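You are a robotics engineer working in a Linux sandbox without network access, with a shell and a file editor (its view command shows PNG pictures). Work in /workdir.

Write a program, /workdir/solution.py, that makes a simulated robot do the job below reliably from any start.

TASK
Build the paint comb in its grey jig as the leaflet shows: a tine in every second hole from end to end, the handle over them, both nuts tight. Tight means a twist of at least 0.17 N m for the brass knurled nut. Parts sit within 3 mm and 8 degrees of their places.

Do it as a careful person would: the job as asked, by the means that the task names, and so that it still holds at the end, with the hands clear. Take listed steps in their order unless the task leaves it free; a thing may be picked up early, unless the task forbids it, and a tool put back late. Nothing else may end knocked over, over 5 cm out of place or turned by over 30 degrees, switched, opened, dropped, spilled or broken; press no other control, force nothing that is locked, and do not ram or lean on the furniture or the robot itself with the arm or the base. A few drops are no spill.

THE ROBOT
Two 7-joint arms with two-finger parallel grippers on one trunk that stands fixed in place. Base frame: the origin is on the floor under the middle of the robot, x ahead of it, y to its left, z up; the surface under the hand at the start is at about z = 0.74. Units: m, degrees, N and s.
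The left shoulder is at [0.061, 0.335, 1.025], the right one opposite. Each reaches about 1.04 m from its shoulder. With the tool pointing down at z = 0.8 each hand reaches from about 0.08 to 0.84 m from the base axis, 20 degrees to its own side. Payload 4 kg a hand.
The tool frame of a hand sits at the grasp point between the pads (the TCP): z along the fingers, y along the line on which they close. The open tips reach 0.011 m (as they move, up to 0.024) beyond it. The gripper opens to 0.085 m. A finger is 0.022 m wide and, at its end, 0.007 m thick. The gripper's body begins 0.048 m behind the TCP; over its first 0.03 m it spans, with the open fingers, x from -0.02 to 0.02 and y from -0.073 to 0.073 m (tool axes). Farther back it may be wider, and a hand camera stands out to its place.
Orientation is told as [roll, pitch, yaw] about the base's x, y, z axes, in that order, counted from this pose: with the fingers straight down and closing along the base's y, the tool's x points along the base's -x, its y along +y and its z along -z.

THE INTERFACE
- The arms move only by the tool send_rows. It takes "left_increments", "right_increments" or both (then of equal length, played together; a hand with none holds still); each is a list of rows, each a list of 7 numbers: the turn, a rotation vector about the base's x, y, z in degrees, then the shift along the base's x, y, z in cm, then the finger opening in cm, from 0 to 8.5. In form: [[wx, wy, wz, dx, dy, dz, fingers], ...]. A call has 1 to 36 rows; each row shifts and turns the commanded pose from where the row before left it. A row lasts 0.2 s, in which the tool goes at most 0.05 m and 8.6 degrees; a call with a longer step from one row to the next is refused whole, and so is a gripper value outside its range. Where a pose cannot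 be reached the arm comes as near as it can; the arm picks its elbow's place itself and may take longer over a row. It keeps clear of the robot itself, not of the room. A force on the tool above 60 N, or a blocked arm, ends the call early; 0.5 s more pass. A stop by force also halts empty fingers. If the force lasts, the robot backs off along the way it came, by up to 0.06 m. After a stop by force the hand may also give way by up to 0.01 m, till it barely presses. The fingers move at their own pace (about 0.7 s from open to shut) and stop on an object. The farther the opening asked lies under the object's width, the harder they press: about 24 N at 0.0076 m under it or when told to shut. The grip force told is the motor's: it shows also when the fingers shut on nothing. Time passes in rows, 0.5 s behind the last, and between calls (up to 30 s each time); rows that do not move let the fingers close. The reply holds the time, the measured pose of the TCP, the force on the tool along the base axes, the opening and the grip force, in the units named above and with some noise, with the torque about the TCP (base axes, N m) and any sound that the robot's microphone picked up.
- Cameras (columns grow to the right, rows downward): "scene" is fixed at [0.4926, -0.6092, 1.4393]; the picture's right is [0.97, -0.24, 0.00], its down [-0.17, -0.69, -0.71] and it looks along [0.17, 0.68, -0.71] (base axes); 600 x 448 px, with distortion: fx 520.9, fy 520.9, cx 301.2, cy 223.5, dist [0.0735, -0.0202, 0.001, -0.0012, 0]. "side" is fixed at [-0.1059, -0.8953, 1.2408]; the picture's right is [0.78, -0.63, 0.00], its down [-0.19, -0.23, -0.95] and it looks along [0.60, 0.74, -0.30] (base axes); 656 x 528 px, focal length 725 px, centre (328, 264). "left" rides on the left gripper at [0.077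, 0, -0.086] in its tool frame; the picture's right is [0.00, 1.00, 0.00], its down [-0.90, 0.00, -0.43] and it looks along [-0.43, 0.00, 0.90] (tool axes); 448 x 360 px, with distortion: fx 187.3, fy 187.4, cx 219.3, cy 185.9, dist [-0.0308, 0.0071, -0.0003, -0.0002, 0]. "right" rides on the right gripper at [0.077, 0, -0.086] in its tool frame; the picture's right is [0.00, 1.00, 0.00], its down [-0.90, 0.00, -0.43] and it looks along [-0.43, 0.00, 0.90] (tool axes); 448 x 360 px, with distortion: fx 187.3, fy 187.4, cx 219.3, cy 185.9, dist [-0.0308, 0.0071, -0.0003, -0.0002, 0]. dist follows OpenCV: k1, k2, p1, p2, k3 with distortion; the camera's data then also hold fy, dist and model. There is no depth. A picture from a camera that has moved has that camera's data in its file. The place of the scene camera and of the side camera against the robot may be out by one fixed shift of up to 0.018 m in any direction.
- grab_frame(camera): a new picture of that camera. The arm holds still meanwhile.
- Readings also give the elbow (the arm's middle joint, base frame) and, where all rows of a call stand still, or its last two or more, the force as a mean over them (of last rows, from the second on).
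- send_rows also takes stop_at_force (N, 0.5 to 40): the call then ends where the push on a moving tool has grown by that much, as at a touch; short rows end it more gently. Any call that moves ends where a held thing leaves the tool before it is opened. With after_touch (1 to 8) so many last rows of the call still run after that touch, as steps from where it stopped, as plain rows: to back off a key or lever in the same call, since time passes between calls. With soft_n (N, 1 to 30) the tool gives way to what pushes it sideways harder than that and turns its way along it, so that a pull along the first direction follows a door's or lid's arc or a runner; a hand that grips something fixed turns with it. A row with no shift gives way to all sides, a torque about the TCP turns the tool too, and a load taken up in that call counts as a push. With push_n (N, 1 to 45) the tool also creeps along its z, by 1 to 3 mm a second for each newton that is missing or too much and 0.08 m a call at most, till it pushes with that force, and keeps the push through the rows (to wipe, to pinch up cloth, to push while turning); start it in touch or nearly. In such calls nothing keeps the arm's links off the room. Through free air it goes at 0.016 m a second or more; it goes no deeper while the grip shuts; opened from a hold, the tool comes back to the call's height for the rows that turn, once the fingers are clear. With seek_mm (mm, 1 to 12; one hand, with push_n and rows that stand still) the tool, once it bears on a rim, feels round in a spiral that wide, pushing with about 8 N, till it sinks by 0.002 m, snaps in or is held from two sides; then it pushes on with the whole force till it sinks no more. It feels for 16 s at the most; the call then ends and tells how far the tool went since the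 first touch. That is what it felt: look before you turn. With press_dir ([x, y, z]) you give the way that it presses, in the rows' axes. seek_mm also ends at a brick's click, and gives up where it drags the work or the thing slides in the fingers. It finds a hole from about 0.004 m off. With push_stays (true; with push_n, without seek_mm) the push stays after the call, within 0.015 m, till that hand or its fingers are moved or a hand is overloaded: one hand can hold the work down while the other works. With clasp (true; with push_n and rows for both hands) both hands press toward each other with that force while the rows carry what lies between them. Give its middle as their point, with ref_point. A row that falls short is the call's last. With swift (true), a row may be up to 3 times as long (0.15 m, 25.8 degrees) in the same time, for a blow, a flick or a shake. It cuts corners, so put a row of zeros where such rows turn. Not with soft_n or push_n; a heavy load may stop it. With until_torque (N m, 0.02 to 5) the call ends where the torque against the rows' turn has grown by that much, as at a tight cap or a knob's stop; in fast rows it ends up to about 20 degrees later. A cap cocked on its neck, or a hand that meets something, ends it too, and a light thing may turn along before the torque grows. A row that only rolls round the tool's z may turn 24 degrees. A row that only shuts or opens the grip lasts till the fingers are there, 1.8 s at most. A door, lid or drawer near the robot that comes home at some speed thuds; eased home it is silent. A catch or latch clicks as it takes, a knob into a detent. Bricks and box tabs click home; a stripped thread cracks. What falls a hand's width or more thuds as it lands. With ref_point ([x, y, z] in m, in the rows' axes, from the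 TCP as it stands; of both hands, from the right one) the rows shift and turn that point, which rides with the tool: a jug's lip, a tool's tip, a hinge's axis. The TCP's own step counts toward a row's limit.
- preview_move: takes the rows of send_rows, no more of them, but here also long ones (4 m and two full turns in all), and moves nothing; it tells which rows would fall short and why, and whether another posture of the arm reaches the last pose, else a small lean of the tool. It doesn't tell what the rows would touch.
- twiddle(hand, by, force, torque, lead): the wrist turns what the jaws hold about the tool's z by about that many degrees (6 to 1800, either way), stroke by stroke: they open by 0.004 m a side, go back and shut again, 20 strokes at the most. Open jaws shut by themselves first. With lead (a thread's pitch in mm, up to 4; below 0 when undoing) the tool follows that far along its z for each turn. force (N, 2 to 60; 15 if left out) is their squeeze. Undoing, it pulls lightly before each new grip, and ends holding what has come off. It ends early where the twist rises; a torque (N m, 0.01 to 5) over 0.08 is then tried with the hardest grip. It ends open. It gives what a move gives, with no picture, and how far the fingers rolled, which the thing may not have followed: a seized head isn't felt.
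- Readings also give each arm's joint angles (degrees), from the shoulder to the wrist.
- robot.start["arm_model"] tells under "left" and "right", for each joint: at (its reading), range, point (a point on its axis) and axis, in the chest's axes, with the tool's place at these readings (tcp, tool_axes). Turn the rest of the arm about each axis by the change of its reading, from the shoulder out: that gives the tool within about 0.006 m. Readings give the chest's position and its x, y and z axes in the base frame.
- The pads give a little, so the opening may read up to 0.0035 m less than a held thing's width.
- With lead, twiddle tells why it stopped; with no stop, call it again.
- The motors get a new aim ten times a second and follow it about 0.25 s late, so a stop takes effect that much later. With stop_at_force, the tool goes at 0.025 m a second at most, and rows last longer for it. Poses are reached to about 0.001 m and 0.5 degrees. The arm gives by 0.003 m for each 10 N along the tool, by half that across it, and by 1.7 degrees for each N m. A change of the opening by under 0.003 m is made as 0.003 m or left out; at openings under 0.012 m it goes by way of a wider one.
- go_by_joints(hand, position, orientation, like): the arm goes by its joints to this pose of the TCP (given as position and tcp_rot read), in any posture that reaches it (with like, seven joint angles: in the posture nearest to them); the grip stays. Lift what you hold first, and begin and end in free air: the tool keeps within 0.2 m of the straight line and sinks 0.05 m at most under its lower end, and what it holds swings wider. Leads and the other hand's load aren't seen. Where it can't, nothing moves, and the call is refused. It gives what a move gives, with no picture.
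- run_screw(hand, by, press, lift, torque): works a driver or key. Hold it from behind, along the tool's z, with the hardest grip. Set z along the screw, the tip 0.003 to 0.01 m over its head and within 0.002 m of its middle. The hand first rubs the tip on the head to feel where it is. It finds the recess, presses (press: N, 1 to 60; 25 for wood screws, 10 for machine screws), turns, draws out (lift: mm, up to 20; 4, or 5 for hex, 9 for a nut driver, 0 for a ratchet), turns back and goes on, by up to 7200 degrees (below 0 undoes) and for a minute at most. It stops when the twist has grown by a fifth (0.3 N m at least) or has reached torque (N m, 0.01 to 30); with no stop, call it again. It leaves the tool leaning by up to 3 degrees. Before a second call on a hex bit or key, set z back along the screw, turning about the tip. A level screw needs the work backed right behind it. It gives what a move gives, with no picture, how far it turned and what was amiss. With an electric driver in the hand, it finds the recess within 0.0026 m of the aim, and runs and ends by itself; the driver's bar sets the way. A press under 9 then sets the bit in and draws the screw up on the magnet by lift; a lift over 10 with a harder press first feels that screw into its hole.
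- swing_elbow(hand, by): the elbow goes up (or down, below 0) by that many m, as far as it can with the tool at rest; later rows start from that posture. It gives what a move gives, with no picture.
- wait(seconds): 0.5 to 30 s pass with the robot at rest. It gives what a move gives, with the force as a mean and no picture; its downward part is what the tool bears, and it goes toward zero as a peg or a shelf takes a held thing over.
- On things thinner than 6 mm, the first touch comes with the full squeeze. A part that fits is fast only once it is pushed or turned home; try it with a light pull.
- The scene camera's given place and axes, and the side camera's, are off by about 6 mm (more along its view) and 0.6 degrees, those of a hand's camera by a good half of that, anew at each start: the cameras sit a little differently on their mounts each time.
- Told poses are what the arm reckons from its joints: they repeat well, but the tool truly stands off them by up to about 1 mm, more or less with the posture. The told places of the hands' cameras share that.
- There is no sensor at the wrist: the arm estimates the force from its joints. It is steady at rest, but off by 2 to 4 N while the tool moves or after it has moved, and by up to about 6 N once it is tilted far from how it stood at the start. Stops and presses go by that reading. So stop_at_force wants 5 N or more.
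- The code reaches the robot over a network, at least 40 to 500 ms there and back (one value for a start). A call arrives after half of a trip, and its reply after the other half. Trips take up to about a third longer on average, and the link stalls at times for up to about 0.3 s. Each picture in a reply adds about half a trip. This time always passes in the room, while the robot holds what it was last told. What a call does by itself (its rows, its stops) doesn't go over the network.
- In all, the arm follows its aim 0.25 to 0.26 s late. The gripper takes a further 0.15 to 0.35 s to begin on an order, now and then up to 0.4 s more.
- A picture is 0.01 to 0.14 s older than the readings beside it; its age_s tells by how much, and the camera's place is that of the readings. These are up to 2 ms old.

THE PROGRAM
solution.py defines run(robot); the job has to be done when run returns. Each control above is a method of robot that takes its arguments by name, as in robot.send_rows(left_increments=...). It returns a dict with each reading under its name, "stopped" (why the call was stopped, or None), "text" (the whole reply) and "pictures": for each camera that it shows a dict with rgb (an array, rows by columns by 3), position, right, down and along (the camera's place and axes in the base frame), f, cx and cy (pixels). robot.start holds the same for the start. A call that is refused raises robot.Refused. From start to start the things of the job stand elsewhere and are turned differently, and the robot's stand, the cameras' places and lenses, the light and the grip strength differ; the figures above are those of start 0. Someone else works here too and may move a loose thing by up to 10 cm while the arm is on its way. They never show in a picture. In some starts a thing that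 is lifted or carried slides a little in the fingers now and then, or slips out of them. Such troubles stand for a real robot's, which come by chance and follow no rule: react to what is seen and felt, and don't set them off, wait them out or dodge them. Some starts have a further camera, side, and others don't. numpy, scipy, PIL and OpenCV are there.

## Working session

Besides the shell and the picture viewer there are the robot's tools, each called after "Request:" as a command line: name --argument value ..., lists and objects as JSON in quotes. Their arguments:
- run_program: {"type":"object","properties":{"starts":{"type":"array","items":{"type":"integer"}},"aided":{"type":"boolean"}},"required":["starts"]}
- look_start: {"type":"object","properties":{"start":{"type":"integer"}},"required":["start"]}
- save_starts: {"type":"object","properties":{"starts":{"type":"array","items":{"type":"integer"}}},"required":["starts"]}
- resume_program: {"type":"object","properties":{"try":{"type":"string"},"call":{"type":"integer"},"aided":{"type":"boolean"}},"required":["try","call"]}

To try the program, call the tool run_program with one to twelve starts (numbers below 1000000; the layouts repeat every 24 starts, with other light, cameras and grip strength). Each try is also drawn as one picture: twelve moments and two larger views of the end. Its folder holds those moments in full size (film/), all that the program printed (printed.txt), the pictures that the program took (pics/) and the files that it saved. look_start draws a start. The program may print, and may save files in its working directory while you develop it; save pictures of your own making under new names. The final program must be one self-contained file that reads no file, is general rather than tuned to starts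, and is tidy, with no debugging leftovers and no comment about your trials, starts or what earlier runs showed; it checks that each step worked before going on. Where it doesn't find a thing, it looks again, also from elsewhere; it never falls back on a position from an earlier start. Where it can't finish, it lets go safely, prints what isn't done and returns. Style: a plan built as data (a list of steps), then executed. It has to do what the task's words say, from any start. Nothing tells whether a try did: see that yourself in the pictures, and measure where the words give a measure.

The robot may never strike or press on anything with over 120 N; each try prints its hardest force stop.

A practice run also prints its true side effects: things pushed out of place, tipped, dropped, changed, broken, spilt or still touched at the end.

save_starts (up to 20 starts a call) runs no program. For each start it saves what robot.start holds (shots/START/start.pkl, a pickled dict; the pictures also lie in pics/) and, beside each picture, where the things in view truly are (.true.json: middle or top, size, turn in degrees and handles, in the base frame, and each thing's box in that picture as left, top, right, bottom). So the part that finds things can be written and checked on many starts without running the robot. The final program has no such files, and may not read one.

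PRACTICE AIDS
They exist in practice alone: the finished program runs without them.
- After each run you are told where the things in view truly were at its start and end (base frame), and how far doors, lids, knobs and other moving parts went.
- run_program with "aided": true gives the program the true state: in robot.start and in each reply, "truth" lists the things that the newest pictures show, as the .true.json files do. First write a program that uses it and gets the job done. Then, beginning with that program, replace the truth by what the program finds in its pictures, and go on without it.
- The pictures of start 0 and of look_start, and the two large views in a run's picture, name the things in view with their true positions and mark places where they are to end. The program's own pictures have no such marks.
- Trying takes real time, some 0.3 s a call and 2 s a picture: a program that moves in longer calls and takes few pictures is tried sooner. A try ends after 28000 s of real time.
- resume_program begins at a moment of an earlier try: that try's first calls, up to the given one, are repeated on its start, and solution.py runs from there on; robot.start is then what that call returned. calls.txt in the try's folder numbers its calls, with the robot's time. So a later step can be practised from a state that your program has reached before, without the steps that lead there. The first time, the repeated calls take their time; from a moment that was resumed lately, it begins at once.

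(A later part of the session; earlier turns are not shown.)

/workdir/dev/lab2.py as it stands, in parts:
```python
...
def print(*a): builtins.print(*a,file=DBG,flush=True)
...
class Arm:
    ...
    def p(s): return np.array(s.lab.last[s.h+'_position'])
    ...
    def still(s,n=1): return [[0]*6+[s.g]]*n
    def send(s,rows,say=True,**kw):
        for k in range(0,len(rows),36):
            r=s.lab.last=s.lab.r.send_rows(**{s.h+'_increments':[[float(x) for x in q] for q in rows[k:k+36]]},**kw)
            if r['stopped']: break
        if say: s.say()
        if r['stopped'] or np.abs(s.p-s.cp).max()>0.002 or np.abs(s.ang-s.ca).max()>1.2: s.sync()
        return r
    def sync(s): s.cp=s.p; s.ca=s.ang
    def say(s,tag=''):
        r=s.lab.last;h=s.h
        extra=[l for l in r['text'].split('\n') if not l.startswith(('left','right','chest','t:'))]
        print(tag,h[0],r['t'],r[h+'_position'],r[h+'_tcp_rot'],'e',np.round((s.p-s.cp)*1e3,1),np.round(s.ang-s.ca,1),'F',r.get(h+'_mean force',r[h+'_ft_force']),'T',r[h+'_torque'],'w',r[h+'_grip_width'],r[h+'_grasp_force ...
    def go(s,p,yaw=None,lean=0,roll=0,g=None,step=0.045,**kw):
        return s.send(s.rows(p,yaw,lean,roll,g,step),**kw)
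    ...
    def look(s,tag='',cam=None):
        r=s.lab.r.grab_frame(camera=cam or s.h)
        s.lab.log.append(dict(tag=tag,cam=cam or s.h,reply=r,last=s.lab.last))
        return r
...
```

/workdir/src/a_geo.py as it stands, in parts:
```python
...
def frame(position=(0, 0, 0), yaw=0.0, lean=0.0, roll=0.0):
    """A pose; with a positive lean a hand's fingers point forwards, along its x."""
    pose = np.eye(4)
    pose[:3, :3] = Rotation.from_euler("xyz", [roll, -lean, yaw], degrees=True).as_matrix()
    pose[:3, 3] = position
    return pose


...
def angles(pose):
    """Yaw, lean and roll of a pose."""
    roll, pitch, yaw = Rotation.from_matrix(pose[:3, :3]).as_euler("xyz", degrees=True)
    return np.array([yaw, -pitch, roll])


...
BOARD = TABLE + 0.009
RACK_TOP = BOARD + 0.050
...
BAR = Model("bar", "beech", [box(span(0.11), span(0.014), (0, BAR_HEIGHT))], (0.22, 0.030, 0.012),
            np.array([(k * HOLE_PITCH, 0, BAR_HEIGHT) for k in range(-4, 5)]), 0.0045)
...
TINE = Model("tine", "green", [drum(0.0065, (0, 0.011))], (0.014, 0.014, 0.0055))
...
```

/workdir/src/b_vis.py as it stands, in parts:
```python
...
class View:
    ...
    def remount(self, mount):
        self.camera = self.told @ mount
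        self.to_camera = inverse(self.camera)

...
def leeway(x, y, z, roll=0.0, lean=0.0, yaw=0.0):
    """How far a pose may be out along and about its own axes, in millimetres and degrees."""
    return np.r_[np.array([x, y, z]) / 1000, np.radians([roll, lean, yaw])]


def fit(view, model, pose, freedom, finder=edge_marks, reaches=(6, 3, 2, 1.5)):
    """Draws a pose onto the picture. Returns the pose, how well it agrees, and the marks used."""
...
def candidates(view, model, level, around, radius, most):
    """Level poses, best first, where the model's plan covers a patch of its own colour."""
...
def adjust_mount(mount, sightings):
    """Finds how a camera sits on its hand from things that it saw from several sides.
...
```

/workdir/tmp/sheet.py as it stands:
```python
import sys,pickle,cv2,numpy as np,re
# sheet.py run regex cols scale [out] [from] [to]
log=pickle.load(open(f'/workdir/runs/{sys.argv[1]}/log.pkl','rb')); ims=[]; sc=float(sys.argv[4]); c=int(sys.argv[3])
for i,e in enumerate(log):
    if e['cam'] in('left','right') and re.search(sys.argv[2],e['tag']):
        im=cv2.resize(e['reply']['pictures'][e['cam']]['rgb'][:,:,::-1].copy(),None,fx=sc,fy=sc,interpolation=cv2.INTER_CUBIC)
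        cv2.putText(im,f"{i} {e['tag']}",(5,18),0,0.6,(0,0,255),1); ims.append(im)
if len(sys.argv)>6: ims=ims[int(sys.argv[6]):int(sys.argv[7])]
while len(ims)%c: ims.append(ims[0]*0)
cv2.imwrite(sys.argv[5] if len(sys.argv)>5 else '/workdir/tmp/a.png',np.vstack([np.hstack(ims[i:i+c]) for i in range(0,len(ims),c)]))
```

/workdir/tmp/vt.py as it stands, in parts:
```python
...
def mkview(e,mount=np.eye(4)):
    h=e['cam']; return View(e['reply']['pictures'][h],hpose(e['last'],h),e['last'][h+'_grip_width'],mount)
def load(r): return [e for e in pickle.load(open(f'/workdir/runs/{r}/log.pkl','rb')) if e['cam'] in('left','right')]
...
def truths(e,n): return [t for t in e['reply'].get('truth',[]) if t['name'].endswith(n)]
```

View /workdir/tmp/a.png

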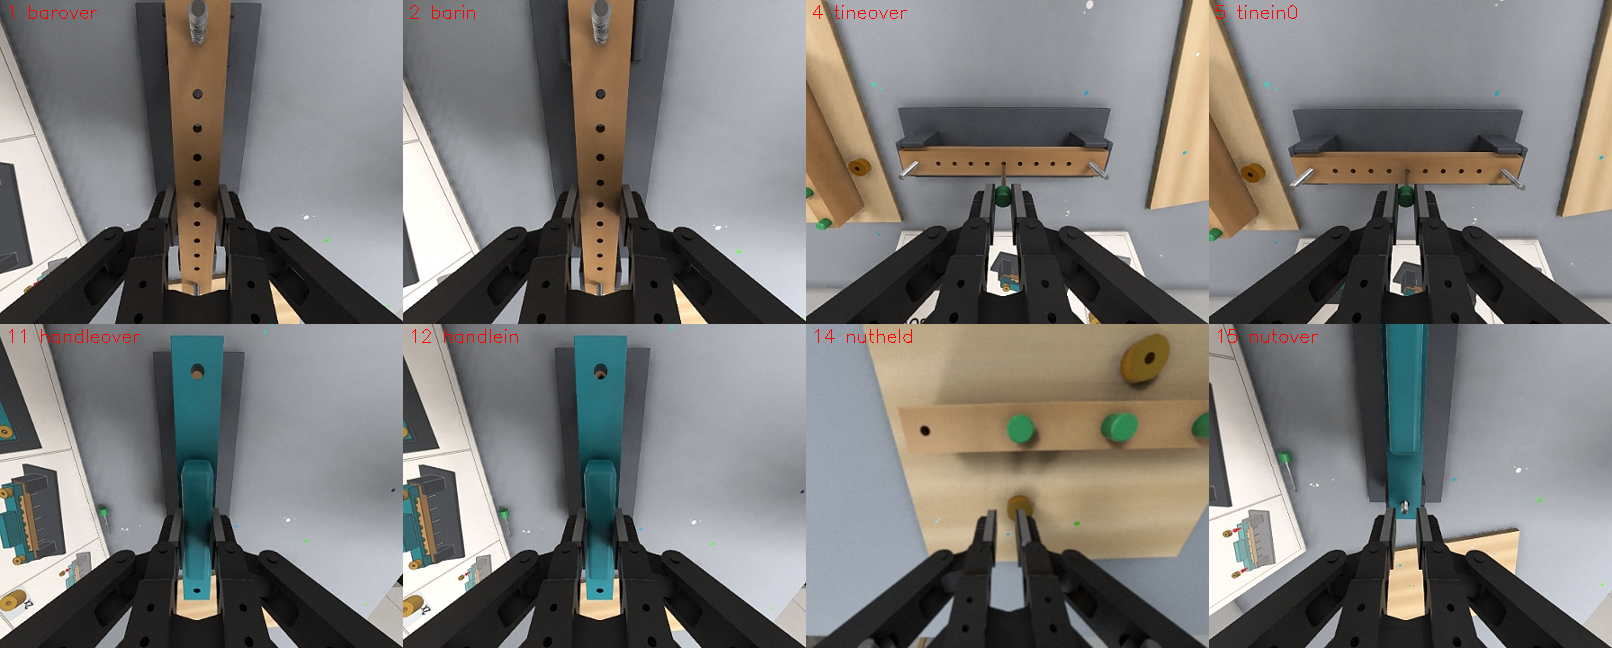

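```bash
cd /workdir; cut -c1-250 runs/011_start1/printed.txt | head -14; sed -n '76,92p' runs/011_start1/calls.txt; cat runs/011_start1/calls.txt | head -2; head -c 1500 dev/lab.py; cat dev/e7.py; cut -c1-250 runs/010_start1/printed.txt | tail -12
```

```text
 l 144.4 [0.6791, 0.2459, 0.8565] [0.0, -0.6, -47.9] F [-0.8, 0.7, 0.2] T [-0.15, -0.03, -0.01] w 0.0335 0.0 j4,7 61.8 -110.4 
 l 156.1 [0.6781, 0.2463, 0.8553] [-0.2, -0.7, -48.1] F [-0.8, -0.1, -0.7] T [-0.1, -0.05, 0.08] w 0.0331 0.0 j4,7 62.1 -110.5 
 l 167.8 [0.6782, 0.2464, 0.853] [-0.1, -0.5, -47.8] F [-0.1, 1.5, 0.6] T [-0.33, 0.02, -0.04] w 0.0328 0.1 j4,7 61.9 -112.7 
 l 182.4 [0.6789, 0.2457, 0.852] [-0.1, -0.5, -48.1] F [-1.0, 0.7, -1.0] T [-0.26, -0.09, 0.04] w 0.0335 0.1 j4,7 61.8 -112.4 
 l 194.1 [0.6788, 0.2459, 0.8505] [-0.1, -0.5, -48.1] F [0.0, 1.0, 0.2] T [-0.21, -0.03, 0.03] w 0.0331 0.0 j4,7 62.0 -112.3 
 l 206.7 [0.6786, 0.2463, 0.8503] [-0.1, -0.6, -48.0] F [-1.1, 0.5, 2.0] T [-0.23, -0.18, -0.02] w 0.0335 0.2 j4,7 62.3 -109.9 
 l 208.1 [0.6782, 0.2458, 0.8508] [0.0, -0.5, -48.1] F [-2.39, 0.93, 3.49] T [-0.28, -0.19, 0.02] w 0.0248 17.5 j4,7 62.3 -109.9 
 l 209.4 [0.6783, 0.2461, 0.8508] [-0.1, -0.3, -68.1] F [-1.5, 1.9, 4.2] T [-0.26, -0.08, -0.05] w 0.0248 17.4 j4,7 61.7 -91.4 
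 l 211.4 [0.6783, 0.2461, 0.8508] [-0.1, -0.3, -68.1] F [-0.74, 1.53, 0.17] T [-0.29, -0.07, -0.04] w 0.0331 0.0 j4,7 61.7 -91.4 
 l 217.4 [0.6789, 0.2458, 0.8509] [-0.2, -0.2, 23.8] F [-0.82, 1.53, 4.19] T [-0.19, 0.03, 0.05] w 0.0248 16.7 j4,7 62.2 -175.6 
 l 218.7 [0.6789, 0.2455, 0.8509] [-0.1, -0.2, 3.7] F [-0.1, 0.4, 3.9] T [-0.27, 0.06, 0.08] w 0.0248 16.7 j4,7 62.1 -155.6 
 l 220.0 [0.6787, 0.2454, 0.8509] [-0.1, -0.4, -16.3] F [-0.9, 0.2, 4.0] T [-0.2, -0.2, 0.08] w 0.0248 17.2 j4,7 62.3 -135.5 
 l 221.3 [0.6784, 0.2454, 0.8509] [0.0, -0.5, -36.3] F [-0.3, 0.1, 4.3] T [-0.28, -0.07, -0.03] w 0.0248 16.6 j4,7 62.5 -115.3 
 l 223.3 [0.678, 0.246, 0.8509] [-0.1, -0.4, -56.4] F [-2.7, 0.6, 5.3] T [-0.16, -0.34, -0.03] w 0.0245 18.5 j4,7 62.2 -95.4 
76 144.4 s send_rows
77 156.1 s send_rows
78 156.3 s grab_frame
79 167.8 s send_rows
80 168.0 s grab_frame
81 182.4 s send_rows
82 182.6 s grab_frame
83 194.1 s send_rows
84 194.3 s grab_frame
85 206.7 s send_rows
86 206.9 s grab_frame
87 208.1 s send_rows
88 209.4 s send_rows
89 211.4 s send_rows
90 211.6 s grab_frame
91 215.0 s send_rows
92 215.9 s send_rows
1 5.2 s send_rows
2 6.7 s send_rows
import numpy as np, pickle, time
from scipy.spatial.transform import Rotation as Rot
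R0=np.diag([-1.,1,-1])
def tool(yaw,lean=0,roll=0): return Rot.from_euler('xyz',[roll,-lean,yaw],degrees=True).as_matrix()@R0
class Arm:
    def __init__(s,lab,h):
        s.lab=lab; s.h=h; s.g=min(8.5,100*lab.last[h+'_grip_width']); r=lab.last[h+'_tcp_rot']
        y=r[2]
        if h=='left' and y<-60: y+=360
        if h=='right' and y>60: y-=360
        s.yaw=y
    @property
    def p(s): return np.array(s.lab.last[s.h+'_position'])
    @property
    def ang(s):
        r=s.lab.last[s.h+'_tcp_rot']
        s.yaw+=(r[2]-s.yaw+180)%360-180
        return np.array([s.yaw,-r[1],r[0]])
    def send(s,rows,say=True,**kw):
        r=s.lab.last=s.lab.r.send_rows(**{s.h+'_increments':[[float(x) for x in q] for q in rows]},**kw)
        if say: s.say()
        return r
    def say(s,tag=''):
        r=s.lab.last;h=s.h
        extra=[l for l in r['text'].split('\n') if not l.startswith(('left','right','chest','t:'))]
        print(tag,h[0],r['t'],r[h+'_position'],r[h+'_tcp_rot'],'F',r.get(h+'_mean force',r[h+'_ft_force']),'T',r[h+'_torque'],'w',r[h+'_grip_width'],r[h+'_grasp_force'],'j4,7',r[h+'_joint angles'][3],r[h+'_joint angles'][6],[e[:110] for e in extra] or '')
    def go(s,p,yaw=None,lean=0,roll=0,g=None,step=0.035,fine=False,say=False,**kw):
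        if g is not None: s.g=g
        p=np.array(p,float)
        for it in range(4 if fine else 1):
            a0=s.ang; a1=np.array([a0[0] if yaw def exp(lab,L,R):
    L.g=1.5; L.yaw=0
    for k in range(5):
        L.grip(3.3)
        L.send([[0,0,22.5,0,0,0,3.3]]*12+[[0]*6+[3.3]]*2); L.look('back')
        L.grip(1.5); tight=False
        for j in range(3):
            r=L.send([[0,0,-7.5,0,0,0,1.5]]*12+[[0]*6+[1.5]]*2,push_n=4,until_torque=0.2)
            if r['stopped']: tight=True; break
        if tight: break
    L.send([[0]*6+[1.5]]*3); L.look('seat')
    for j in range(10):
        r=L.send([[0,0,-2,0,0,0,1.5]]*2+[[0]*6+[1.5]]*3)
    L.grip(3.3); L.look('end')
 l 176.6 [0.6785, 0.2456, 0.8508] [-0.1, -0.1, 166.4] F [-0.5, 2.12, 1.39] T [-0.4, -0.09, 0.02] w 0.0241 36.5 j4,7 60.8 24.0 
 l 178.6 [0.6786, 0.2455, 0.8508] [-0.1, -0.1, 162.4] F [-1.33, 1.49, -0.26] T [-0.35, -0.18, 0.1] w 0.0241 36.1 j4,7 60.8 27.6 
 l 180.2 [0.6787, 0.2455, 0.8508] [-0.1, -0.1, 158.4] F [-2.59, 0.95, 0.88] T [-0.3, -0.31, -0.04] w 0.0241 36.0 j4,7 60.8 31.2 
 l 181.9 [0.6787, 0.2454, 0.8508] [-0.1, -0.1, 154.5] F [-1.12, 1.44, 1.03] T [-0.32, -0.18, 0.01] w 0.0241 36.3 j4,7 60.8 34.6 
 l 183.6 [0.6787, 0.2454, 0.8508] [-0.1, -0.1, 150.6] F [-1.48, 2.51, -0.48] T [-0.44, -0.18, -0.01] w 0.0241 36.2 j4,7 60.8 38.1 
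 l 185.3 [0.6786, 0.2454, 0.8508] [-0.1, 0.0, 146.4] F [-0.64, 1.35, -0.76] T [-0.27, -0.09, 0.01] w 0.0241 36.6 j4,7 60.8 41.8 
 l 187.0 [0.6786, 0.2453, 0.8508] [-0.1, 0.0, 142.4] F [-1.22, 0.65, -0.25] T [-0.13, -0.2, 0.06] w 0.0241 36.3 j4,7 60.8 45.4 
 l 188.7 [0.6786, 0.2453, 0.8508] [0.0, 0.0, 138.4] F [-1.29, 2.64, 0.62] T [-0.43, -0.22, 0.09] w 0.0241 35.9 j4,7 60.8 48.9 
 l 190.5 [0.6786, 0.2453, 0.8508] [0.0, 0.0, 134.4] F [-1.18, 0.92, 0.15] T [-0.18, -0.06, 0.04] w 0.0241 36.5 j4,7 60.8 52.4 
 l 192.2 [0.6786, 0.2453, 0.8508] [0.0, 0.0, 130.4] F [-0.42, 1.5, 0.45] T [-0.35, -0.04, 0.14] w 0.0241 36.1 j4,7 60.8 56.7 
 l 193.9 [0.6786, 0.2453, 0.8508] [0.0, 0.0, 126.4] F [-1.25, 1.72, -0.14] T [-0.29, -0.17, 0.06] w 0.0241 36.0 j4,7 60.8 60.2 
 l 195.6 [0.6786, 0.2452, 0.8507] [0.0, 0.0, 126.4] F [-1.26, 1.56, -0.12] T [-0.28, -0.18, -0.01] w 0.0328 0.1 j4,7 60.8 60.2 
```

```bash
cd /workdir; cat > dev/e9.py <<'E'
def exp(lab,L,R):
    L.g=3.3
    L.go([.6785,.2455,.853],180); L.send(L.still(2)); L.look('a')
    r=lab.r.preview_move(left_increments=[[0,0,170,0,0,0,3.3],[0,0,100,0,0,0,3.3],[0,0,0,40,0,0,3.3]]); print({k:v for k,v in r.items() if not k.startswith(('left','right','chest'))})
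    r=lab.r.preview_move(left_increments=[[0,0,17,0,0,0,3.3],[0,0,10,0,0,1,3.3]]); print({k:v for k,v in r.items() if not k.startswith(('left','right','chest'))})
    for k in range(3):
        r=lab.last=lab.r.twiddle(hand='left',by=360,lead=1.0,torque=0.25); L.sync(); L.say('tw'); print([l for l in r['text'].split('\n') if not l.startswith(('left','right','chest','t:'))], [k for k in r if not k.startswith(('left','right','chest'))],r['stopped'])
        L.look('b')
        if r['stopped'] or 'tight' in r['text']: break
E
cat dev/lab2.py dev/e9.py > solution.py
```

```text
(no output)
```

Request:
resume_program --try "011_start1" --call 83 --aided true

```text
start 1: the program ran to its end; ended at 263 s after 9 calls; force stops 0; side effects: none; picture: runs/014_start1/film.png
truly, at the start (base frame, m): grey comb jig middle [0.678, 0.15, 0.77], turned -90.0 degrees; drilled comb bar middle [0.661, 0.422, 0.772], turned -13.0 degrees; green-headed tine middle [0.572, -0.101, 0.78], turned -89.0 degrees; green-headed tine middle [0.622, -0.1, 0.78], turned -89.0 degrees; green-headed tine middle [0.672, -0.098, 0.78], turned -89.0 degrees; green-headed tine middle [0.722, -0.097, 0.78], turned -89.0 degrees; green-headed tine middle [0.772, -0.096, 0.78], turned -89.0 degrees; teal comb handle middle [0.615, 0.569, 0.771], turned -176.0 degrees; brass knurled nut middle [0.616, -0.17, 0.754], turned -24.0 degrees; brass knurled nut middle [0.709, -0.06, 0.754], turned 59.0 degrees; comb tine board middle [0.673, -0.143, 0.769], turned -89.0 degrees
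truly, at the end (base frame, m): grey comb jig middle [0.678, 0.15, 0.77], turned -90.0 degrees; drilled comb bar middle [0.679, 0.15, 0.815], turned -90.0 degrees; green-headed tine middle [0.833, 0.245, 0.745], turned -2.0 degrees; green-headed tine middle [0.616, -0.078, 0.78], turned -102.0 degrees; green-headed tine middle [0.666, -0.081, 0.78], turned -110.0 degrees; green-headed tine middle [0.715, -0.086, 0.78], turned -95.0 degrees; green-headed tine middle [0.765, -0.09, 0.78], turned -95.0 degrees; teal comb handle middle [0.678, 0.15, 0.83], turned 90.0 degrees; brass knurled nut middle [0.679, 0.244, 0.832], turned -29.0 degrees; brass knurled nut middle [0.707, -0.047, 0.754], turned 53.0 degrees; comb bar board middle [0.622, 0.475, 0.744], turned -78.0 degrees; comb leaflet middle [0.941, 0.171, 0.873], turned -90.0 degrees; comb tine board middle [0.662, -0.127, 0.769], turned -95.0 degrees
```

```bash
cd /workdir; cat runs/014_start1/debug.txt | cut -c1-900; python tmp/sheet.py 014_start1 . 4 0.9
```

```text
 l 198.0 [0.6784, 0.2463, 0.8534] [-0.1, -0.1, 179.8] e [0.4 0.3 0.4] [-0.2  0.1 -0.1] F [-0.4, 1.6, -1.0] T [-0.24, -0.04, 0.0] w 0.0331 0.0 j [60.7, -28.0, 71.7, 8.6] 
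 l 199.1 [0.6788, 0.246, 0.8538] [0.0, 0.0, -180.0] e [0.8 0.  0.8] [ 0. -0.  0.] F [-0.64, 0.53, 0.9] T [-0.11, -0.07, -0.02] w 0.0331 0.0 j [60.6, -28.0, 71.8, 8.4] 
{'stopped': None, 'text': 'left hand would fall short: row 2, 3 (row 2: joint 7 at its end (1 is at the shoulder); short by 0.0 m and 66.0 degrees; no clear posture reaches the last pose from here)', 'truth': [{'name': 'grey comb jig', 'centre': [0.678, 0.15, 0.77], 'size': [0.27, 0.1, 0.061], 'yaw': -90.0, 'tilt': 0, 'foot_top_z': [0.74, 0.801]}, {'name': 'drilled comb bar', 'centre': [0.678, 0.151, 0.815], 'size': [0.22, 0.028, 0.047], 'yaw': -90.0, 'tilt': 0, 'foot_top_z': [0.792, 0.839]}, {'name': 'green-headed tine', 'centre': [0.833, 0.245, 0.745], 'size': [0.013, 0.013, 0.059], 'yaw': -2.0, 'tilt': 84, 'foot_top_z': [0.733, 0.756]}, {'name': 'green-headed tine', 'centre': [0.616, -0.078, 0.78], 'size': [0.013, 0.013, 0.059], 'yaw': -102.0, 'tilt': 0, 'foot_top_z': [0.751, 0.81]}, {'name': 'green-headed tine', 'centre': [0.666, -0.081, 0.78], 'size': [0.013, 0.013, 0.059], 'yaw': -
{'stopped': None, 'text': 'every row is in reach', 'every row is in reach': '', 'truth': [{'name': 'grey comb jig', 'centre': [0.678, 0.15, 0.77], 'size': [0.27, 0.1, 0.061], 'yaw': -90.0, 'tilt': 0, 'foot_top_z': [0.74, 0.801]}, {'name': 'drilled comb bar', 'centre': [0.678, 0.151, 0.815], 'size': [0.22, 0.028, 0.047], 'yaw': -90.0, 'tilt': 0, 'foot_top_z': [0.792, 0.839]}, {'name': 'green-headed tine', 'centre': [0.833, 0.245, 0.745], 'size': [0.013, 0.013, 0.059], 'yaw': -2.0, 'tilt': 84, 'foot_top_z': [0.733, 0.756]}, {'name': 'green-headed tine', 'centre': [0.616, -0.078, 0.78], 'size': [0.013, 0.013, 0.059], 'yaw': -102.0, 'tilt': 0, 'foot_top_z': [0.751, 0.81]}, {'name': 'green-headed tine', 'centre': [0.666, -0.081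, 0.78], 'size': [0.013, 0.013, 0.059], 'yaw': -110.0, 'tilt': 0, 'foot_top_z': [0.751, 0.81]}, {'name': 'green-headed tine', 'centre': [0.715, -0.086, 0.78], 'size': [
tw l 222.8 [0.678, 0.246, 0.8522] [0.0, -0.3, -0.2] e [0. 0. 0.] [0. 0. 0.] F [-1.31, 0.33, 0.67] T [-0.2, -0.09, 0.06] w 0.0374 0.0 j [59.8, 22.9, 69.5, 159.4] ['fingers rolled: 360.0', 'strokes: 3']
['fingers rolled: 360.0', 'strokes: 3'] ['stopped', 'text', 't', 'fingers rolled', 'strokes', 'truth', 'pictures'] None
tw l 262.5 [0.6789, 0.2455, 0.8521] [-0.1, -0.3, 105.5] e [0. 0. 0.] [0. 0. 0.] F [-2.32, 1.44, 0.06] T [-0.36, -0.36, -0.02] w 0.0371 0.0 j [59.6, 7.2, 67.9, 62.6] ['fingers rolled: 296.0', 'strokes: 4', 'stopped: the twist at the wrist rose to the torque asked for']
['fingers rolled: 296.0', 'strokes: 4', 'stopped: the twist at the wrist rose to the torque asked for'] ['stopped', 'text', 't', 'fingers rolled', 'strokes', 'truth', 'pictures'] the twist at the wrist rose to the torque asked for
```

```bash
cd /workdir; python - <<'E'
import pickle
for r in ('010','011','014'):
  for e in pickle.load(open(f'runs/{r}_start1/log.pkl','rb')):
    T=[t for t in e['reply'].get('truth',[]) if 'nut' in t['name'] and t['centre'][2]>.8]
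    print(r,e['tag'],e['last']['t'],e['last']['left_tcp_rot'][2],[(t['centre'],t['yaw'],t['foot_top_z'],{k:v for k,v in t.items() if k not in('name','centre','size','yaw','tilt','foot_top_z','box')}) for t in T],[(t['centre'],t['yaw']) for t in e['reply'].get('truth',[]) if 'jig' in t['name'] or 'handle' in t['name']])
E
```

```text
010 back 145.6 -90.3 [] []
010 back 167.8 -90.2 [] []
010 seat 176.6 166.4 [] []
010 end 195.6 126.4 [] []
011 back 156.1 -48.1 [] []
011 back 167.8 -47.8 [] []
011 back 182.4 -48.1 [] []
011 back 194.1 -48.1 [] []
011 back 206.7 -48.0 [] []
011 open 211.4 -68.1 [] []
011 open 239.3 83.6 [] []
011 open 269.9 12.2 [] []
014 start 194.1 -48.1 [([0.679, 0.245, 0.834], -87.0, [0.829, 0.84], {})] [([0.678, 0.15, 0.77], -90.0), ([0.678, 0.15, 0.83], 90.0)]
014 a 199.1 -180.0 [([0.679, 0.245, 0.834], -87.0, [0.829, 0.84], {})] [([0.678, 0.15, 0.77], -90.0), ([0.678, 0.15, 0.83], 90.0)]
014 b 222.8 -0.2 [([0.678, 0.245, 0.833], -88.0, [0.828, 0.839], {})] [([0.678, 0.15, 0.77], -90.0), ([0.678, 0.15, 0.83], 90.0)]
014 b 262.5 105.5 [([0.679, 0.244, 0.832], -29.0, [0.827, 0.838], {})] [([0.678, 0.15, 0.77], -90.0), ([0.678, 0.15, 0.83], 90.0)]
```

View /workdir/tmp/a.png

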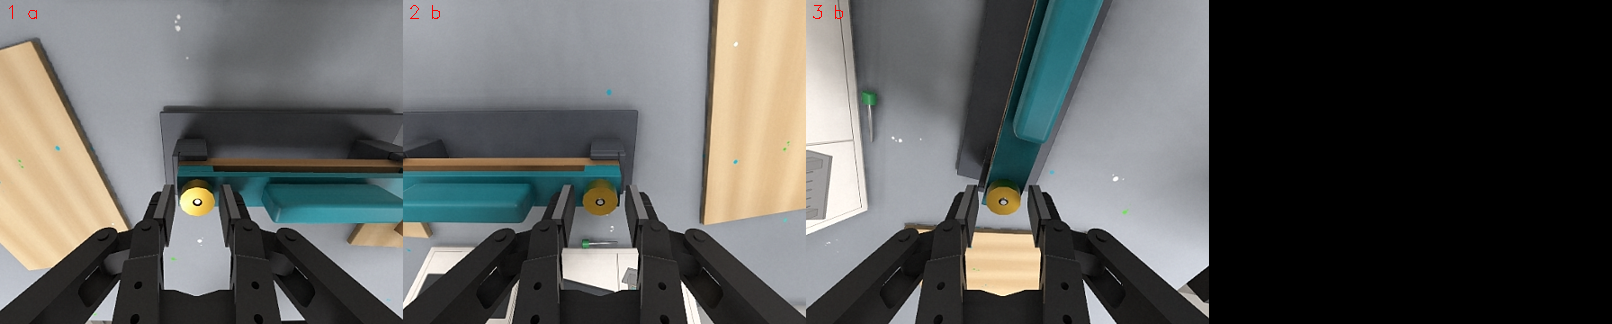

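```bash
cd /workdir; cat runs/014_start1/calls.txt | tail -10; cat > dev/e9.py <<'E'
def exp(lab,L,R):
    def tr():
        L.look('b'); print([(t['name'][:5],t['centre'],t['yaw']) for t in lab.log[-1]['reply']['truth'] if t['name'].endswith(('jig','handle')) or 'nut' in t['name'] and t['centre'][2]>.8])
    for q in (.25,.3,.35,.45,.6,.8,1.2):
        r=lab.last=lab.r.twiddle(hand='left',by=90,lead=1.0,torque=q); L.sync(); L.say('tw %.2f'%q); tr()
        if 'crack' in r['text']: break
E
cat dev/lab2.py dev/e9.py > solution.py
```

```text
83 194.1 s send_rows
84 198.0 s send_rows
85 199.1 s send_rows
86 199.3 s grab_frame
87 199.6 s preview_move
88 199.8 s preview_move
89 222.8 s twiddle
90 223.0 s grab_frame
91 262.5 s twiddle
92 262.7 s grab_frame
```

Request:
resume_program --try "014_start1" --call 91 --aided true

```text
start 1: the program ran to its end; ended at 371 s after 14 calls; force stops 0; side effects: none; picture: runs/015_start1/film.png
truly, at the start (base frame, m): grey comb jig middle [0.678, 0.15, 0.77], turned -90.0 degrees; drilled comb bar middle [0.661, 0.422, 0.772], turned -13.0 degrees; green-headed tine middle [0.572, -0.101, 0.78], turned -89.0 degrees; green-headed tine middle [0.622, -0.1, 0.78], turned -89.0 degrees; green-headed tine middle [0.672, -0.098, 0.78], turned -89.0 degrees; green-headed tine middle [0.722, -0.097, 0.78], turned -89.0 degrees; green-headed tine middle [0.772, -0.096, 0.78], turned -89.0 degrees; teal comb handle middle [0.615, 0.569, 0.771], turned -176.0 degrees; brass knurled nut middle [0.616, -0.17, 0.754], turned -24.0 degrees; brass knurled nut middle [0.709, -0.06, 0.754], turned 59.0 degrees; comb tine board middle [0.673, -0.143, 0.769], turned -89.0 degrees
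truly, at the end (base frame, m): grey comb jig middle [0.678, 0.15, 0.77], turned -90.0 degrees; drilled comb bar middle [0.678, 0.151, 0.815], turned -90.0 degrees; green-headed tine middle [0.833, 0.245, 0.745], turned -2.0 degrees; green-headed tine middle [0.616, -0.078, 0.78], turned -102.0 degrees; green-headed tine middle [0.666, -0.081, 0.78], turned -110.0 degrees; green-headed tine middle [0.715, -0.086, 0.78], turned -95.0 degrees; green-headed tine middle [0.765, -0.09, 0.78], turned -95.0 degrees; teal comb handle middle [0.678, 0.151, 0.83], turned 90.0 degrees; brass knurled nut middle [0.678, 0.245, 0.832], turned -35.0 degrees; brass knurled nut middle [0.707, -0.047, 0.754], turned 53.0 degrees; comb bar board middle [0.622, 0.475, 0.744], turned -78.0 degrees; comb leaflet middle [0.941, 0.171, 0.873], turned -90.0 degrees; comb tine board middle [0.662, -0.127, 0.769], turned -95.0 degrees
```

```bash
cd /workdir; cat runs/015_start1/debug.txt | cut -c1-420
```

```text
tw 0.25 l 274.5 [0.6785, 0.2461, 0.8516] [-0.1, -0.4, 101.0] e [0. 0. 0.] [0. 0. 0.] F [-1.15, 1.43, 0.85] T [-0.28, -0.18, 0.02] w 0.0364 0.1 j [59.7, 8.3, 67.9, 66.5] ['fingers rolled: 2.0', 'strokes: 2', 'stopped: the twist at the wrist rose to the torque asked for']
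[('grey ', [0.678, 0.15, 0.77], -90.0), ('teal ', [0.678, 0.15, 0.83], 90.0), ('brass', [0.679, 0.244, 0.832], -33.0)]
tw 0.30 l 286.7 [0.6783, 0.2463, 0.8517] [-0.1, -0.3, 97.9] e [0. 0. 0.] [0. 0. 0.] F [-1.23, 1.29, -0.5] T [-0.22, -0.16, -0.01] w 0.0364 0.0 j [59.7, 8.9, 68.0, 69.2] ['fingers rolled: 2.0', 'strokes: 2', 'stopped: the twist at the wrist rose to the torque asked for']
[('grey ', [0.678, 0.15, 0.77], -90.0), ('teal ', [0.678, 0.15, 0.83], 90.0), ('brass', [0.679, 0.244, 0.832], -33.0)]
tw 0.35 l 300.1 [0.6785, 0.2465, 0.852] [-0.1, -0.4, 67.0] e [0. 0. 0.] [0. 0. 0.] F [0.23, 0.95, 1.35] T [-0.26, 0.11, -0.04] w 0.0364 0.0 j [59.8, 15.3, 68.3, 96.6] ['fingers rolled: 22.0', 'strokes: 2', 'stopped: the twist at the wrist rose to the torque asked for']
[('grey ', [0.678, 0.15, 0.77], -90.0), ('teal ', [0.678, 0.151, 0.83], 90.0), ('brass', [0.678, 0.245, 0.832], -33.0)]
tw 0.45 l 317.0 [0.6782, 0.2458, 0.8521] [-0.4, -0.2, 37.8] e [0. 0. 0.] [0. 0. 0.] F [-1.3, 1.27, 0.45] T [-0.21, -0.16, -0.06] w 0.0371 0.0 j [60.1, 21.1, 68.8, 122.4] ['fingers rolled: 90.0', 'strokes: 2']
[('grey ', [0.678, 0.15, 0.77], -90.0), ('teal ', [0.678, 0.151, 0.83], 90.0), ('brass', [0.678, 0.245, 0.832], -34.0)]
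tw 0.60 l 332.0 [0.6783, 0.2463, 0.852] [-0.3, -0.2, 8.1] e [0. 0. 0.] [0. 0. 0.] F [-0.05, 0.69, 0.82] T [-0.19, 0.03, -0.01] w 0.0371 0.0 j [59.7, 27.0, 70.4, 149.1] ['fingers rolled: 90.0', 'strokes: 2']
[('grey ', [0.678, 0.15, 0.77], -90.0), ('teal ', [0.678, 0.151, 0.83], 90.0), ('brass', [0.679, 0.245, 0.832], -34.0)]
tw 0.80 l 355.6 [0.6783, 0.2459, 0.8523] [-0.4, 0.1, 38.7] e [0. 0. 0.] [0. 0. 0.] F [-1.65, 1.42, -0.38] T [-0.31, -0.14, 0.06] w 0.0371 0.1 j [59.7, 21.5, 69.4, 121.5] ['fingers rolled: 90.0', 'strokes: 2']
[('grey ', [0.678, 0.15, 0.77], -90.0), ('teal ', [0.678, 0.151, 0.83], 90.0), ('brass', [0.678, 0.245, 0.832], -34.0)]
tw 1.20 l 370.2 [0.6784, 0.2461, 0.8522] [-0.4, 0.4, 8.8] e [0. 0. 0.] [0. 0. 0.] F [-0.75, 1.12, 0.16] T [-0.13, -0.08, 0.09] w 0.0371 0.0 j [58.7, 27.2, 71.5, 148.5] ['fingers rolled: 90.0', 'strokes: 2']
[('grey ', [0.678, 0.15, 0.77], -90.0), ('teal ', [0.678, 0.151, 0.83], 90.0), ('brass', [0.678, 0.245, 0.832], -35.0)]
```

```bash
cd /workdir; cat > tmp/t3.py <<'E'
exec(open('/workdir/tmp/vt.py').read())
def show(m): return np.r_[m[:3,3]*1e3,Rotation.from_matrix(m[:3,:3]).as_rotvec(degrees=True)]
L=load('005_start1'); print([(e['tag'],e['cam'],np.round(e['last']['left_position'],2).tolist(),np.round(e['last']['left_tcp_rot']).tolist()) for e in L])
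views=[]
for e in L:
    v=mkview(e); T=frame((.661,.422,BOARD),-13)
    T,q,_=fit(v,BAR,T,leeway(15,15,3,0,1,5),reaches=(12,6,3,2))
    T2,q2,mk=fit(v,BAR,T,leeway(3,3,3,0,1,1),hole_marks,(4,2))
    print(T[:3,3]*1e3,angles(T),'%.2f'%q,T2[:3,3]*1e3,angles(T2),'%.2f'%q2,len(mk.points)//2); views.append((v,T2))
for sub in (range(13),(0,3,6,9),(1,4,7,10),(2,5,8,11,12)):
    t=time.time(); V=[views[i] for i in sub if i<len(views)]
    for v,_ in V: v.remount(np.eye(4))
    m,P,res=adjust_mount(np.eye(4),[(BAR,V[0][1],leeway(15,15,10,0,3,3),hole_marks,V)])
    print(show(m),P[0][:3,3]*1e3,angles(P[0]),'%.2f'%res,'%.2fs'%(time.time()-t))
for r in sorted(glob.glob('/workdir/runs/013_*')):
    L=[e for e in load(r.split('/')[-1]) if e['tag']=='rack']
    if len(L)<4: continue
    tr=sorted({tuple(t['centre']) for e in L for t in truths(e,'tine')})
    S=[]; V=[mkview(e) for e in L]
    C=[[fit(v,TINE,T,leeway(5,5,0))[:2] for T in candidates(v,TINE,RACK_TOP,tr[2],.15,5)] for v in V]
    for c in tr:
        own=[(v,T) for v,cs in zip(V,C) for T,q in cs if q>.7 and np.hypot(*(T[:2,3]-c[:2]))<.02]
        S.append((TINE,own[0][1],leeway(15,15,.5),edge_marks,own))
    t=time.time(); m,P,res=adjust_mount(np.eye(4),S)
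    print(r[-11:],[len(s[4]) for s in S],show(m),'%.2f'%res,np.mean([p[:3,3]-[*c[:2],RACK_TOP] for p,c in zip(P,tr)],0)*1e3,np.diff([p[:3,3] for p in P],axis=0)[:,:2].__pow__(2).sum(1)**.5*1e3,'%.2fs'%(time.time()-t))
E
python tmp/t3.py
```

```text
[('fingers', 'left', [0.42, 0.3, 0.9], [0.0, -0.0, 20.0]), ('fingers', 'left', [0.42, 0.3, 0.9], [0.0, -0.0, 20.0]), ('fingers', 'left', [0.42, 0.3, 0.9], [0.0, -0.0, 20.0]), ('fingers', 'left', [0.42, 0.3, 0.9], [0.0, -0.0, 20.0]), ('fingers', 'left', [0.42, 0.3, 0.9], [0.0, -0.0, 20.0]), ('fingers', 'left', [0.42, 0.3, 0.9], [0.0, -0.0, 20.0]), ('bar', 'left', [0.68, 0.43, 0.83], [0.0, 0.0, 10.0]), ('bar', 'left', [0.67, 0.44, 0.83], [0.0, 0.0, 50.0]), ('bar', 'left', [0.66, 0.44, 0.83], [0.0, 0.0, 90.0]), ('bar', 'left', [0.65, 0.44, 0.83], [0.0, -0.0, 135.0]), ('bar', 'left', [0.64, 0.42, 0.83], [-0.0, 0.0, 180.0]), ('bar', 'left', [0.65, 0.41, 0.83], [0.0, 0.0, -135.0]), ('bar', 'left', [0.66, 0.4, 0.83], [-0.0, -0.0, -90.0]), ('bar', 'left', [0.66, 0.42, 0.83], [0.0, 20.0, -90.0]), ('bar', 'left', [0.66, 0.42, 0.88], [-0.0, 20.0, 180.0]), ('bar', 'left', [0.66, 0.42, 0.83], [0.0, 20.0, 90.0]), ('bar', 'left', [0.66, 0.44, 0.82], [0.0, -25.0, 90.0]), ('bar', 'left', [0.68, 0.42, 0.83], [0.0, -25.0, 10.0]), ('bar', 'left', [0.67, 0.44, 0.9], [0.0, -0.0, 45.0]), ('handle', 'left', [0.63, 0.58, 0.84], [-0.0, 0.0, 20.0]), ('handle', 'left', [0.62, 0.59, 0.83], [0.0, 0.0, 90.0]), ('handle', 'left', [0.59, 0.57, 0.84], [-0.0, 0.0, 180.0]), ('handle', 'left', [0.62, 0.55, 0.83], [-0.0, -0.0, -90.0]), ('handle', 'left', [0.62, 0.59, 0.83], [0.0, -24.0, 90.0]), ('jig', 'left', [0.69, 0.25, 0.82], [0.0, 0.0, 0.0]), ('jig', 'left', [0.72, 0.24, 0.82], [0.0, 0.0, 0.0]), ('jig', 'left', [0.74, 0.24, 0.82], [0.0, 0.0, -0.0]), ('jig',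 'left', [0.68, 0.25, 0.83], [-0.0, -0.0, 90.0]), ('jig', 'left', [0.68, 0.3, 0.82], [-0.0, 0.0, 90.0]), ('jig', 'left', [0.68, 0.33, 0.82], [0.0, -0.0, 90.0]), ('jig', 'left', [0.64, 0.24, 0.83], [0.0, 0.0, -180.0]), ('jig', 'left', [0.68, 0.2, 0.82], [0.0, 0.0, -90.0]), ('jig', 'left', [0.68, 0.24, 0.83], [0.0, -0.0, -90.0]), ('jig', 'left', [0.68, 0.2, 0.83], [-0.0, -15.0, -0.0]), ('jig', 'left', [0.71, 0.15, 0.82], [-0.0, 0.0, -0.0]), ('tine', 'left', [0.58, -0.1, 0.84], [0.0, 0.0, -20.0]), ('tine', 'left', [0.58, -0.1, 0.84], [0.0, 0.0, 20.0]), ('tine', 'left', [0.57, -0.09, 0.84], [0.0, 0.0, 90.0]), ('tine', 'left', [0.58, -0.1, 0.84], [0.0, -20.0, -0.0]), ('tine', 'left', [0.57, -0.1, 0.85], [-0.0, -0.0, 0.0]), ('tine', 'left', [0.57, -0.1, 0.82], [-0.0, 0.0, -0.0]), ('tineheld', 'left', [0.57, -0.1, 0.82], [-0.0, 0.0, -0.0]), ('tineheld', 'left', [0.57, -0.1, 0.89], [-0.0, 0.0, -0.0]), ('tineheld', 'left', [0.45, 0.0, 0.9], [0.0, -0.0, 0.0]), ('tineside', 'right', [0.45, 0.0, 0.9], [0.0, -0.0, 0.0])]
[656.16 419.75 752.38] [-12.81  -0.48   0.  ] 0.97 [656.08 419.88 752.13] [-12.76  -0.41   0.  ] 1.00 7
[660.31 419.26 751.86] [-12.92  -0.37   0.  ] 0.98 [657.94 420.78 750.79] [-12.94  -0.17   0.  ] 1.00 7
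[661.39 418.93 752.  ] [-12.63  -0.72   0.  ] 1.00 [658.28 420.94 750.57] [-12.94  -0.22   0.  ] 1.00 6
[660.81 420.87 749.79] [-13.18   0.04   0.  ] 0.69 [660.18 421.69 749.26] [-12.9    0.45  -0.  ] 1.00 4
[660.53 420.52 750.19] [-13.06   0.07   0.  ] 0.42 [658.69 421.34 750.1 ] [-13.55   0.89   0.  ] 0.56 2
[661.   421.98 749.  ] [-13.4   -0.01  -0.  ] 0.06 [661.   421.98 749.  ] [-13.4   -0.01  -0.  ] 0.00 0
[655.94 422.89 750.74] [-13.36   1.44   0.  ] 0.95 [657.39 421.92 752.63] [-13.11  -0.26   0.  ] 1.00 9
[659.95 419.16 752.91] [-12.85  -0.84   0.  ] 0.93 [659.17 419.55 752.62] [-13.06  -0.16  -0.  ] 1.00 9
[662.04 418.94 752.83] [-13.01  -0.02   0.  ] 0.89 [662.02 419.08 752.57] [-13.05  -0.02   0.  ] 1.00 9
[664.62 420.77 752.15] [-13.17   0.46   0.  ] 0.88 [664.65 420.48 752.53] [-13.02  -0.     0.  ] 1.00 9
[665.67 423.66 752.56] [-13.08   0.3    0.  ] 0.97 [665.82 423.66 752.5 ] [-13.09   0.08   0.  ] 1.00 9
[663.65 426.63 753.1 ] [-12.98   0.38  -0.  ] 0.97 [664.02 426.42 752.78] [-13.09   0.03   0.  ] 1.00 9
[661.06 427.55 753.04] [-12.99  -0.05   0.  ] 0.94 [661.   427.45 752.88] [-13.05  -0.02  -0.  ] 1.00 9
[660.58 425.73 753.97] [-12.85   0.43  -0.  ] 0.97 [661.04 425.65 753.99] [-12.97  -0.06  -0.  ] 1.00 8
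[664.44 424.02 753.62] [-12.99   0.08  -0.  ] 0.97 [664.59 424.07 753.96] [-12.98   0.18  -0.  ] 1.00 9
[662.62 420.33 753.57] [-12.8   -0.48   0.  ] 0.93 [662.13 420.42 753.59] [-12.96   0.11   0.  ] 1.00 8
[661.5  417.88 750.63] [-13.09   0.15   0.  ] 0.89 [661.8  417.84 750.6 ] [-12.99  -0.05  -0.  ] 1.00 9
[655.44 420.56 754.63] [-12.14  -2.48   0.02] 0.85 [656.28 422.19 750.5 ] [-13.11  -0.26  -0.  ] 1.00 9
[658.34 420.25 751.2 ] [-12.89   0.1    0.  ] 0.90 [658.69 419.51 752.5 ] [-12.98  -0.19   0.  ] 1.00 9
[657.53 421.02 752.73] [-13.13  -0.37  -0.  ] 0.95 [657.35 421.   752.67] [-13.09  -0.24  -0.  ] 1.00 9
[659.56 416.7  748.1 ] [-13.21   0.16   0.  ] 0.10 [659.56 416.7  748.1 ] [-13.21   0.16   0.  ] 0.00 0
[665.5  422.7  751.61] [-13.85  -0.88  -0.01] 0.97 [665.41 423.52 752.7 ] [-13.08   0.16  -0.  ] 1.00 7
[660.61 427.22 752.2 ] [-12.99  -0.1    0.  ] 0.98 [660.37 428.02 752.81] [-13.33  -0.37  -0.  ] 1.00 7
[661. 422. 749.] [-13.  -0.   0.] 0.00 [661. 422. 749.] [-13.  -0.   0.] 0.00 0
[665.05 420.77 752.63] [-13.78   0.3    0.  ] 0.95 [658.06 423.56 751.79] [-13.73   0.22   0.  ] 1.00 5
[657.18 422.66 752.68] [-13.51   0.13   0.  ] 0.93 [657.7  423.23 752.15] [-13.44   0.02   0.  ] 1.00 4
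[657.21 422.63 753.1 ] [-13.31  -0.03  -0.  ] 0.91 [657.43 423.03 752.71] [-13.22  -0.14  -0.  ] 0.83 3
[662.7  419.34 751.49] [-13.22   0.11   0.  ] 0.96 [662.57 419.35 751.52] [-13.04   0.1   -0.  ] 1.00 5
[659.24 419.64 752.29] [-12.99   0.01   0.  ] 0.96 [662.41 419.11 752.17] [-12.88  -0.14   0.  ] 1.00 9
[662.12 418.51 752.47] [-13.05   0.05  -0.  ] 1.00 [662.2  418.83 752.23] [-13.25   0.17   0.  ] 1.00 8
[665.5  422.37 754.44] [-14.28   1.39   0.01] 0.95 [666.69 422.11 754.06] [-13.86   0.7    0.01] 1.00 4
[661. 422. 749.] [-13.  -0.   0.] 0.00 [661. 422. 749.] [-13.  -0.   0.] 0.00 0
[661. 422. 749.] [-13.  -0.   0.] 0.00 [661. 422. 749.] [-13.  -0.   0.] 0.00 0
[656.62 423.02 751.76] [-13.36  -0.18   0.  ] 0.71 [656.75 422.59 751.76] [-13.36   0.     0.  ] 0.56 2
[661.24 428.91 749.41] [-12.82  -0.72  -0.01] 0.12 [661.24 428.91 749.41] [-12.82  -0.72  -0.01] 0.00 0
[661. 422. 749.] [-13.  -0.   0.] 0.00 [661. 422. 749.] [-13.  -0.   0.] 0.00 0
[661. 422. 749.] [-13.  -0.   0.] 0.00 [661. 422. 749.] [-13.  -0.   0.] 0.00 0
[661. 422. 749.] [-13.  -0.   0.] 0.00 [661. 422. 749.] [-13.  -0.   0.] 0.00 0
[661. 422. 749.] [-13.  -0.   0.] 0.00 [661. 422. 749.] [-13.  -0.   0.] 0.00 0
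[661. 422. 749.] [-13.  -0.   0.] 0.00 [661. 422. 749.] [-13.  -0.   0.] 0.00 0
[661. 422. 749.] [-13.  -0.   0.] 0.00 [661. 422. 749.] [-13.  -0.   0.] 0.00 0
[661. 422. 749.] [-13.  -0.   0.] 0.00 [661. 422. 749.] [-13.  -0.   0.] 0.00 0
[661. 422. 749.] [-13.  -0.   0.] 0.00 [661. 422. 749.] [-13.  -0.   0.] 0.00 0
[658.84 423.97 750.36] [-13.84   0.03   0.  ] 0.93 [660.01 424.85 750.17] [-13.23  -0.57   0.  ] 0.83 3
[661. 422. 749.] [-13.  -0.   0.] 0.00 [661. 422. 749.] [-13.  -0.   0.] 0.00 0
[ 0.15  7.35 -7.55 -0.3   0.13 -0.04] [661.48 423.15 762.9 ] [-12.99  -0.03   0.  ] 0.13 0.19s
[-2.26  3.09  1.94 -0.18  0.93  0.61] [661.28 423.09 752.4 ] [-13.22  -0.57  -0.  ] 0.08 0.07s
[ 0.03  3.03  1.87 -0.28  0.18  0.01] [661.53 423.16 752.44] [-13.01  -0.07   0.  ] 0.09 0.07s
[ 0.28 -5.48 19.22 -0.32  0.08 -0.11] [661.44 423.17 733.33] [-12.94  -0.03   0.  ] 0.09 0.07s
013_start24 [4, 4, 4, 4, 4] [ -0.25   2.18 -10.64  -0.56  -0.31   0.8 ] 0.44 [1.   1.08 0.01] [51.89 51.69 51.63 51.64] 0.20s
013_start27 [4, 4, 4, 4, 4] [  1.1   -0.2  -13.66  -0.07  -0.04  -0.2 ] 0.33 [ 0.37  0.8  -0.03] [51.04 51.03 50.96 50.88] 0.21s
013_start29 [4, 4, 4, 4, 4] [ -1.73  -1.33 -10.1   -0.38  -0.29   0.42] 0.36 [ 0.1   0.71 -0.01] [51.51 51.4  51.37 51.4 ] 0.21s
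013_start30 [4, 4, 4, 4, 4] [-1.17 -2.71 -2.13 -0.29 -0.58  0.81] 0.43 [ 1.19 -0.06  0.01] [51.62 51.46 51.34 51.44] 0.20s
013_start32 [4, 4, 4, 4, 4] [-0.77 -2.24 -9.3   0.32  0.22  0.49] 0.29 [ 0.28  0.27 -0.  ] [51.09 50.95 50.99 51.  ] 0.20s
013_start33 [4, 4, 4, 4, 4] [  0.44  -0.58 -10.19  -0.21  -0.11   0.05] 0.39 [0.24 0.68 0.03] [51.1  51.02 51.02 51.1 ] 0.23s
013_start38 [4, 4, 4, 4, 4] [ 4.21  2.67 -0.15 -0.24  0.46 -0.19] 0.31 [0.37 0.76 0.02] [50.87 50.93 51.11 50.86] 0.23s
013_start41 [4, 4, 4, 4, 4] [  2.84   0.72 -15.15  -0.16   0.06  -0.74] 0.41 [-0.31  0.01 -0.01] [51.66 51.41 51.67 51.59] 0.36s
013_start46 [4, 4, 4, 4, 4] [ 1.47  0.19  0.87 -0.    0.38 -0.38] 0.32 [ 0.35  0.83 -0.01] [51.34 51.19 51.34 51.18] 0.20s
013_start47 [4, 4, 4, 4, 4] [-0.57  1.38 -3.88 -0.27 -0.03  0.68] 0.38 [ 1.09  0.35 -0.01] [51.06 51.   51.01 50.94] 0.23s
013_start52 [4, 4, 4, 4, 4] [ 0.65  0.62  1.65 -0.01  0.42 -0.72] 0.36 [-0.01  0.95  0.04] [51.31 51.21 51.23 51.43] 0.24s
```

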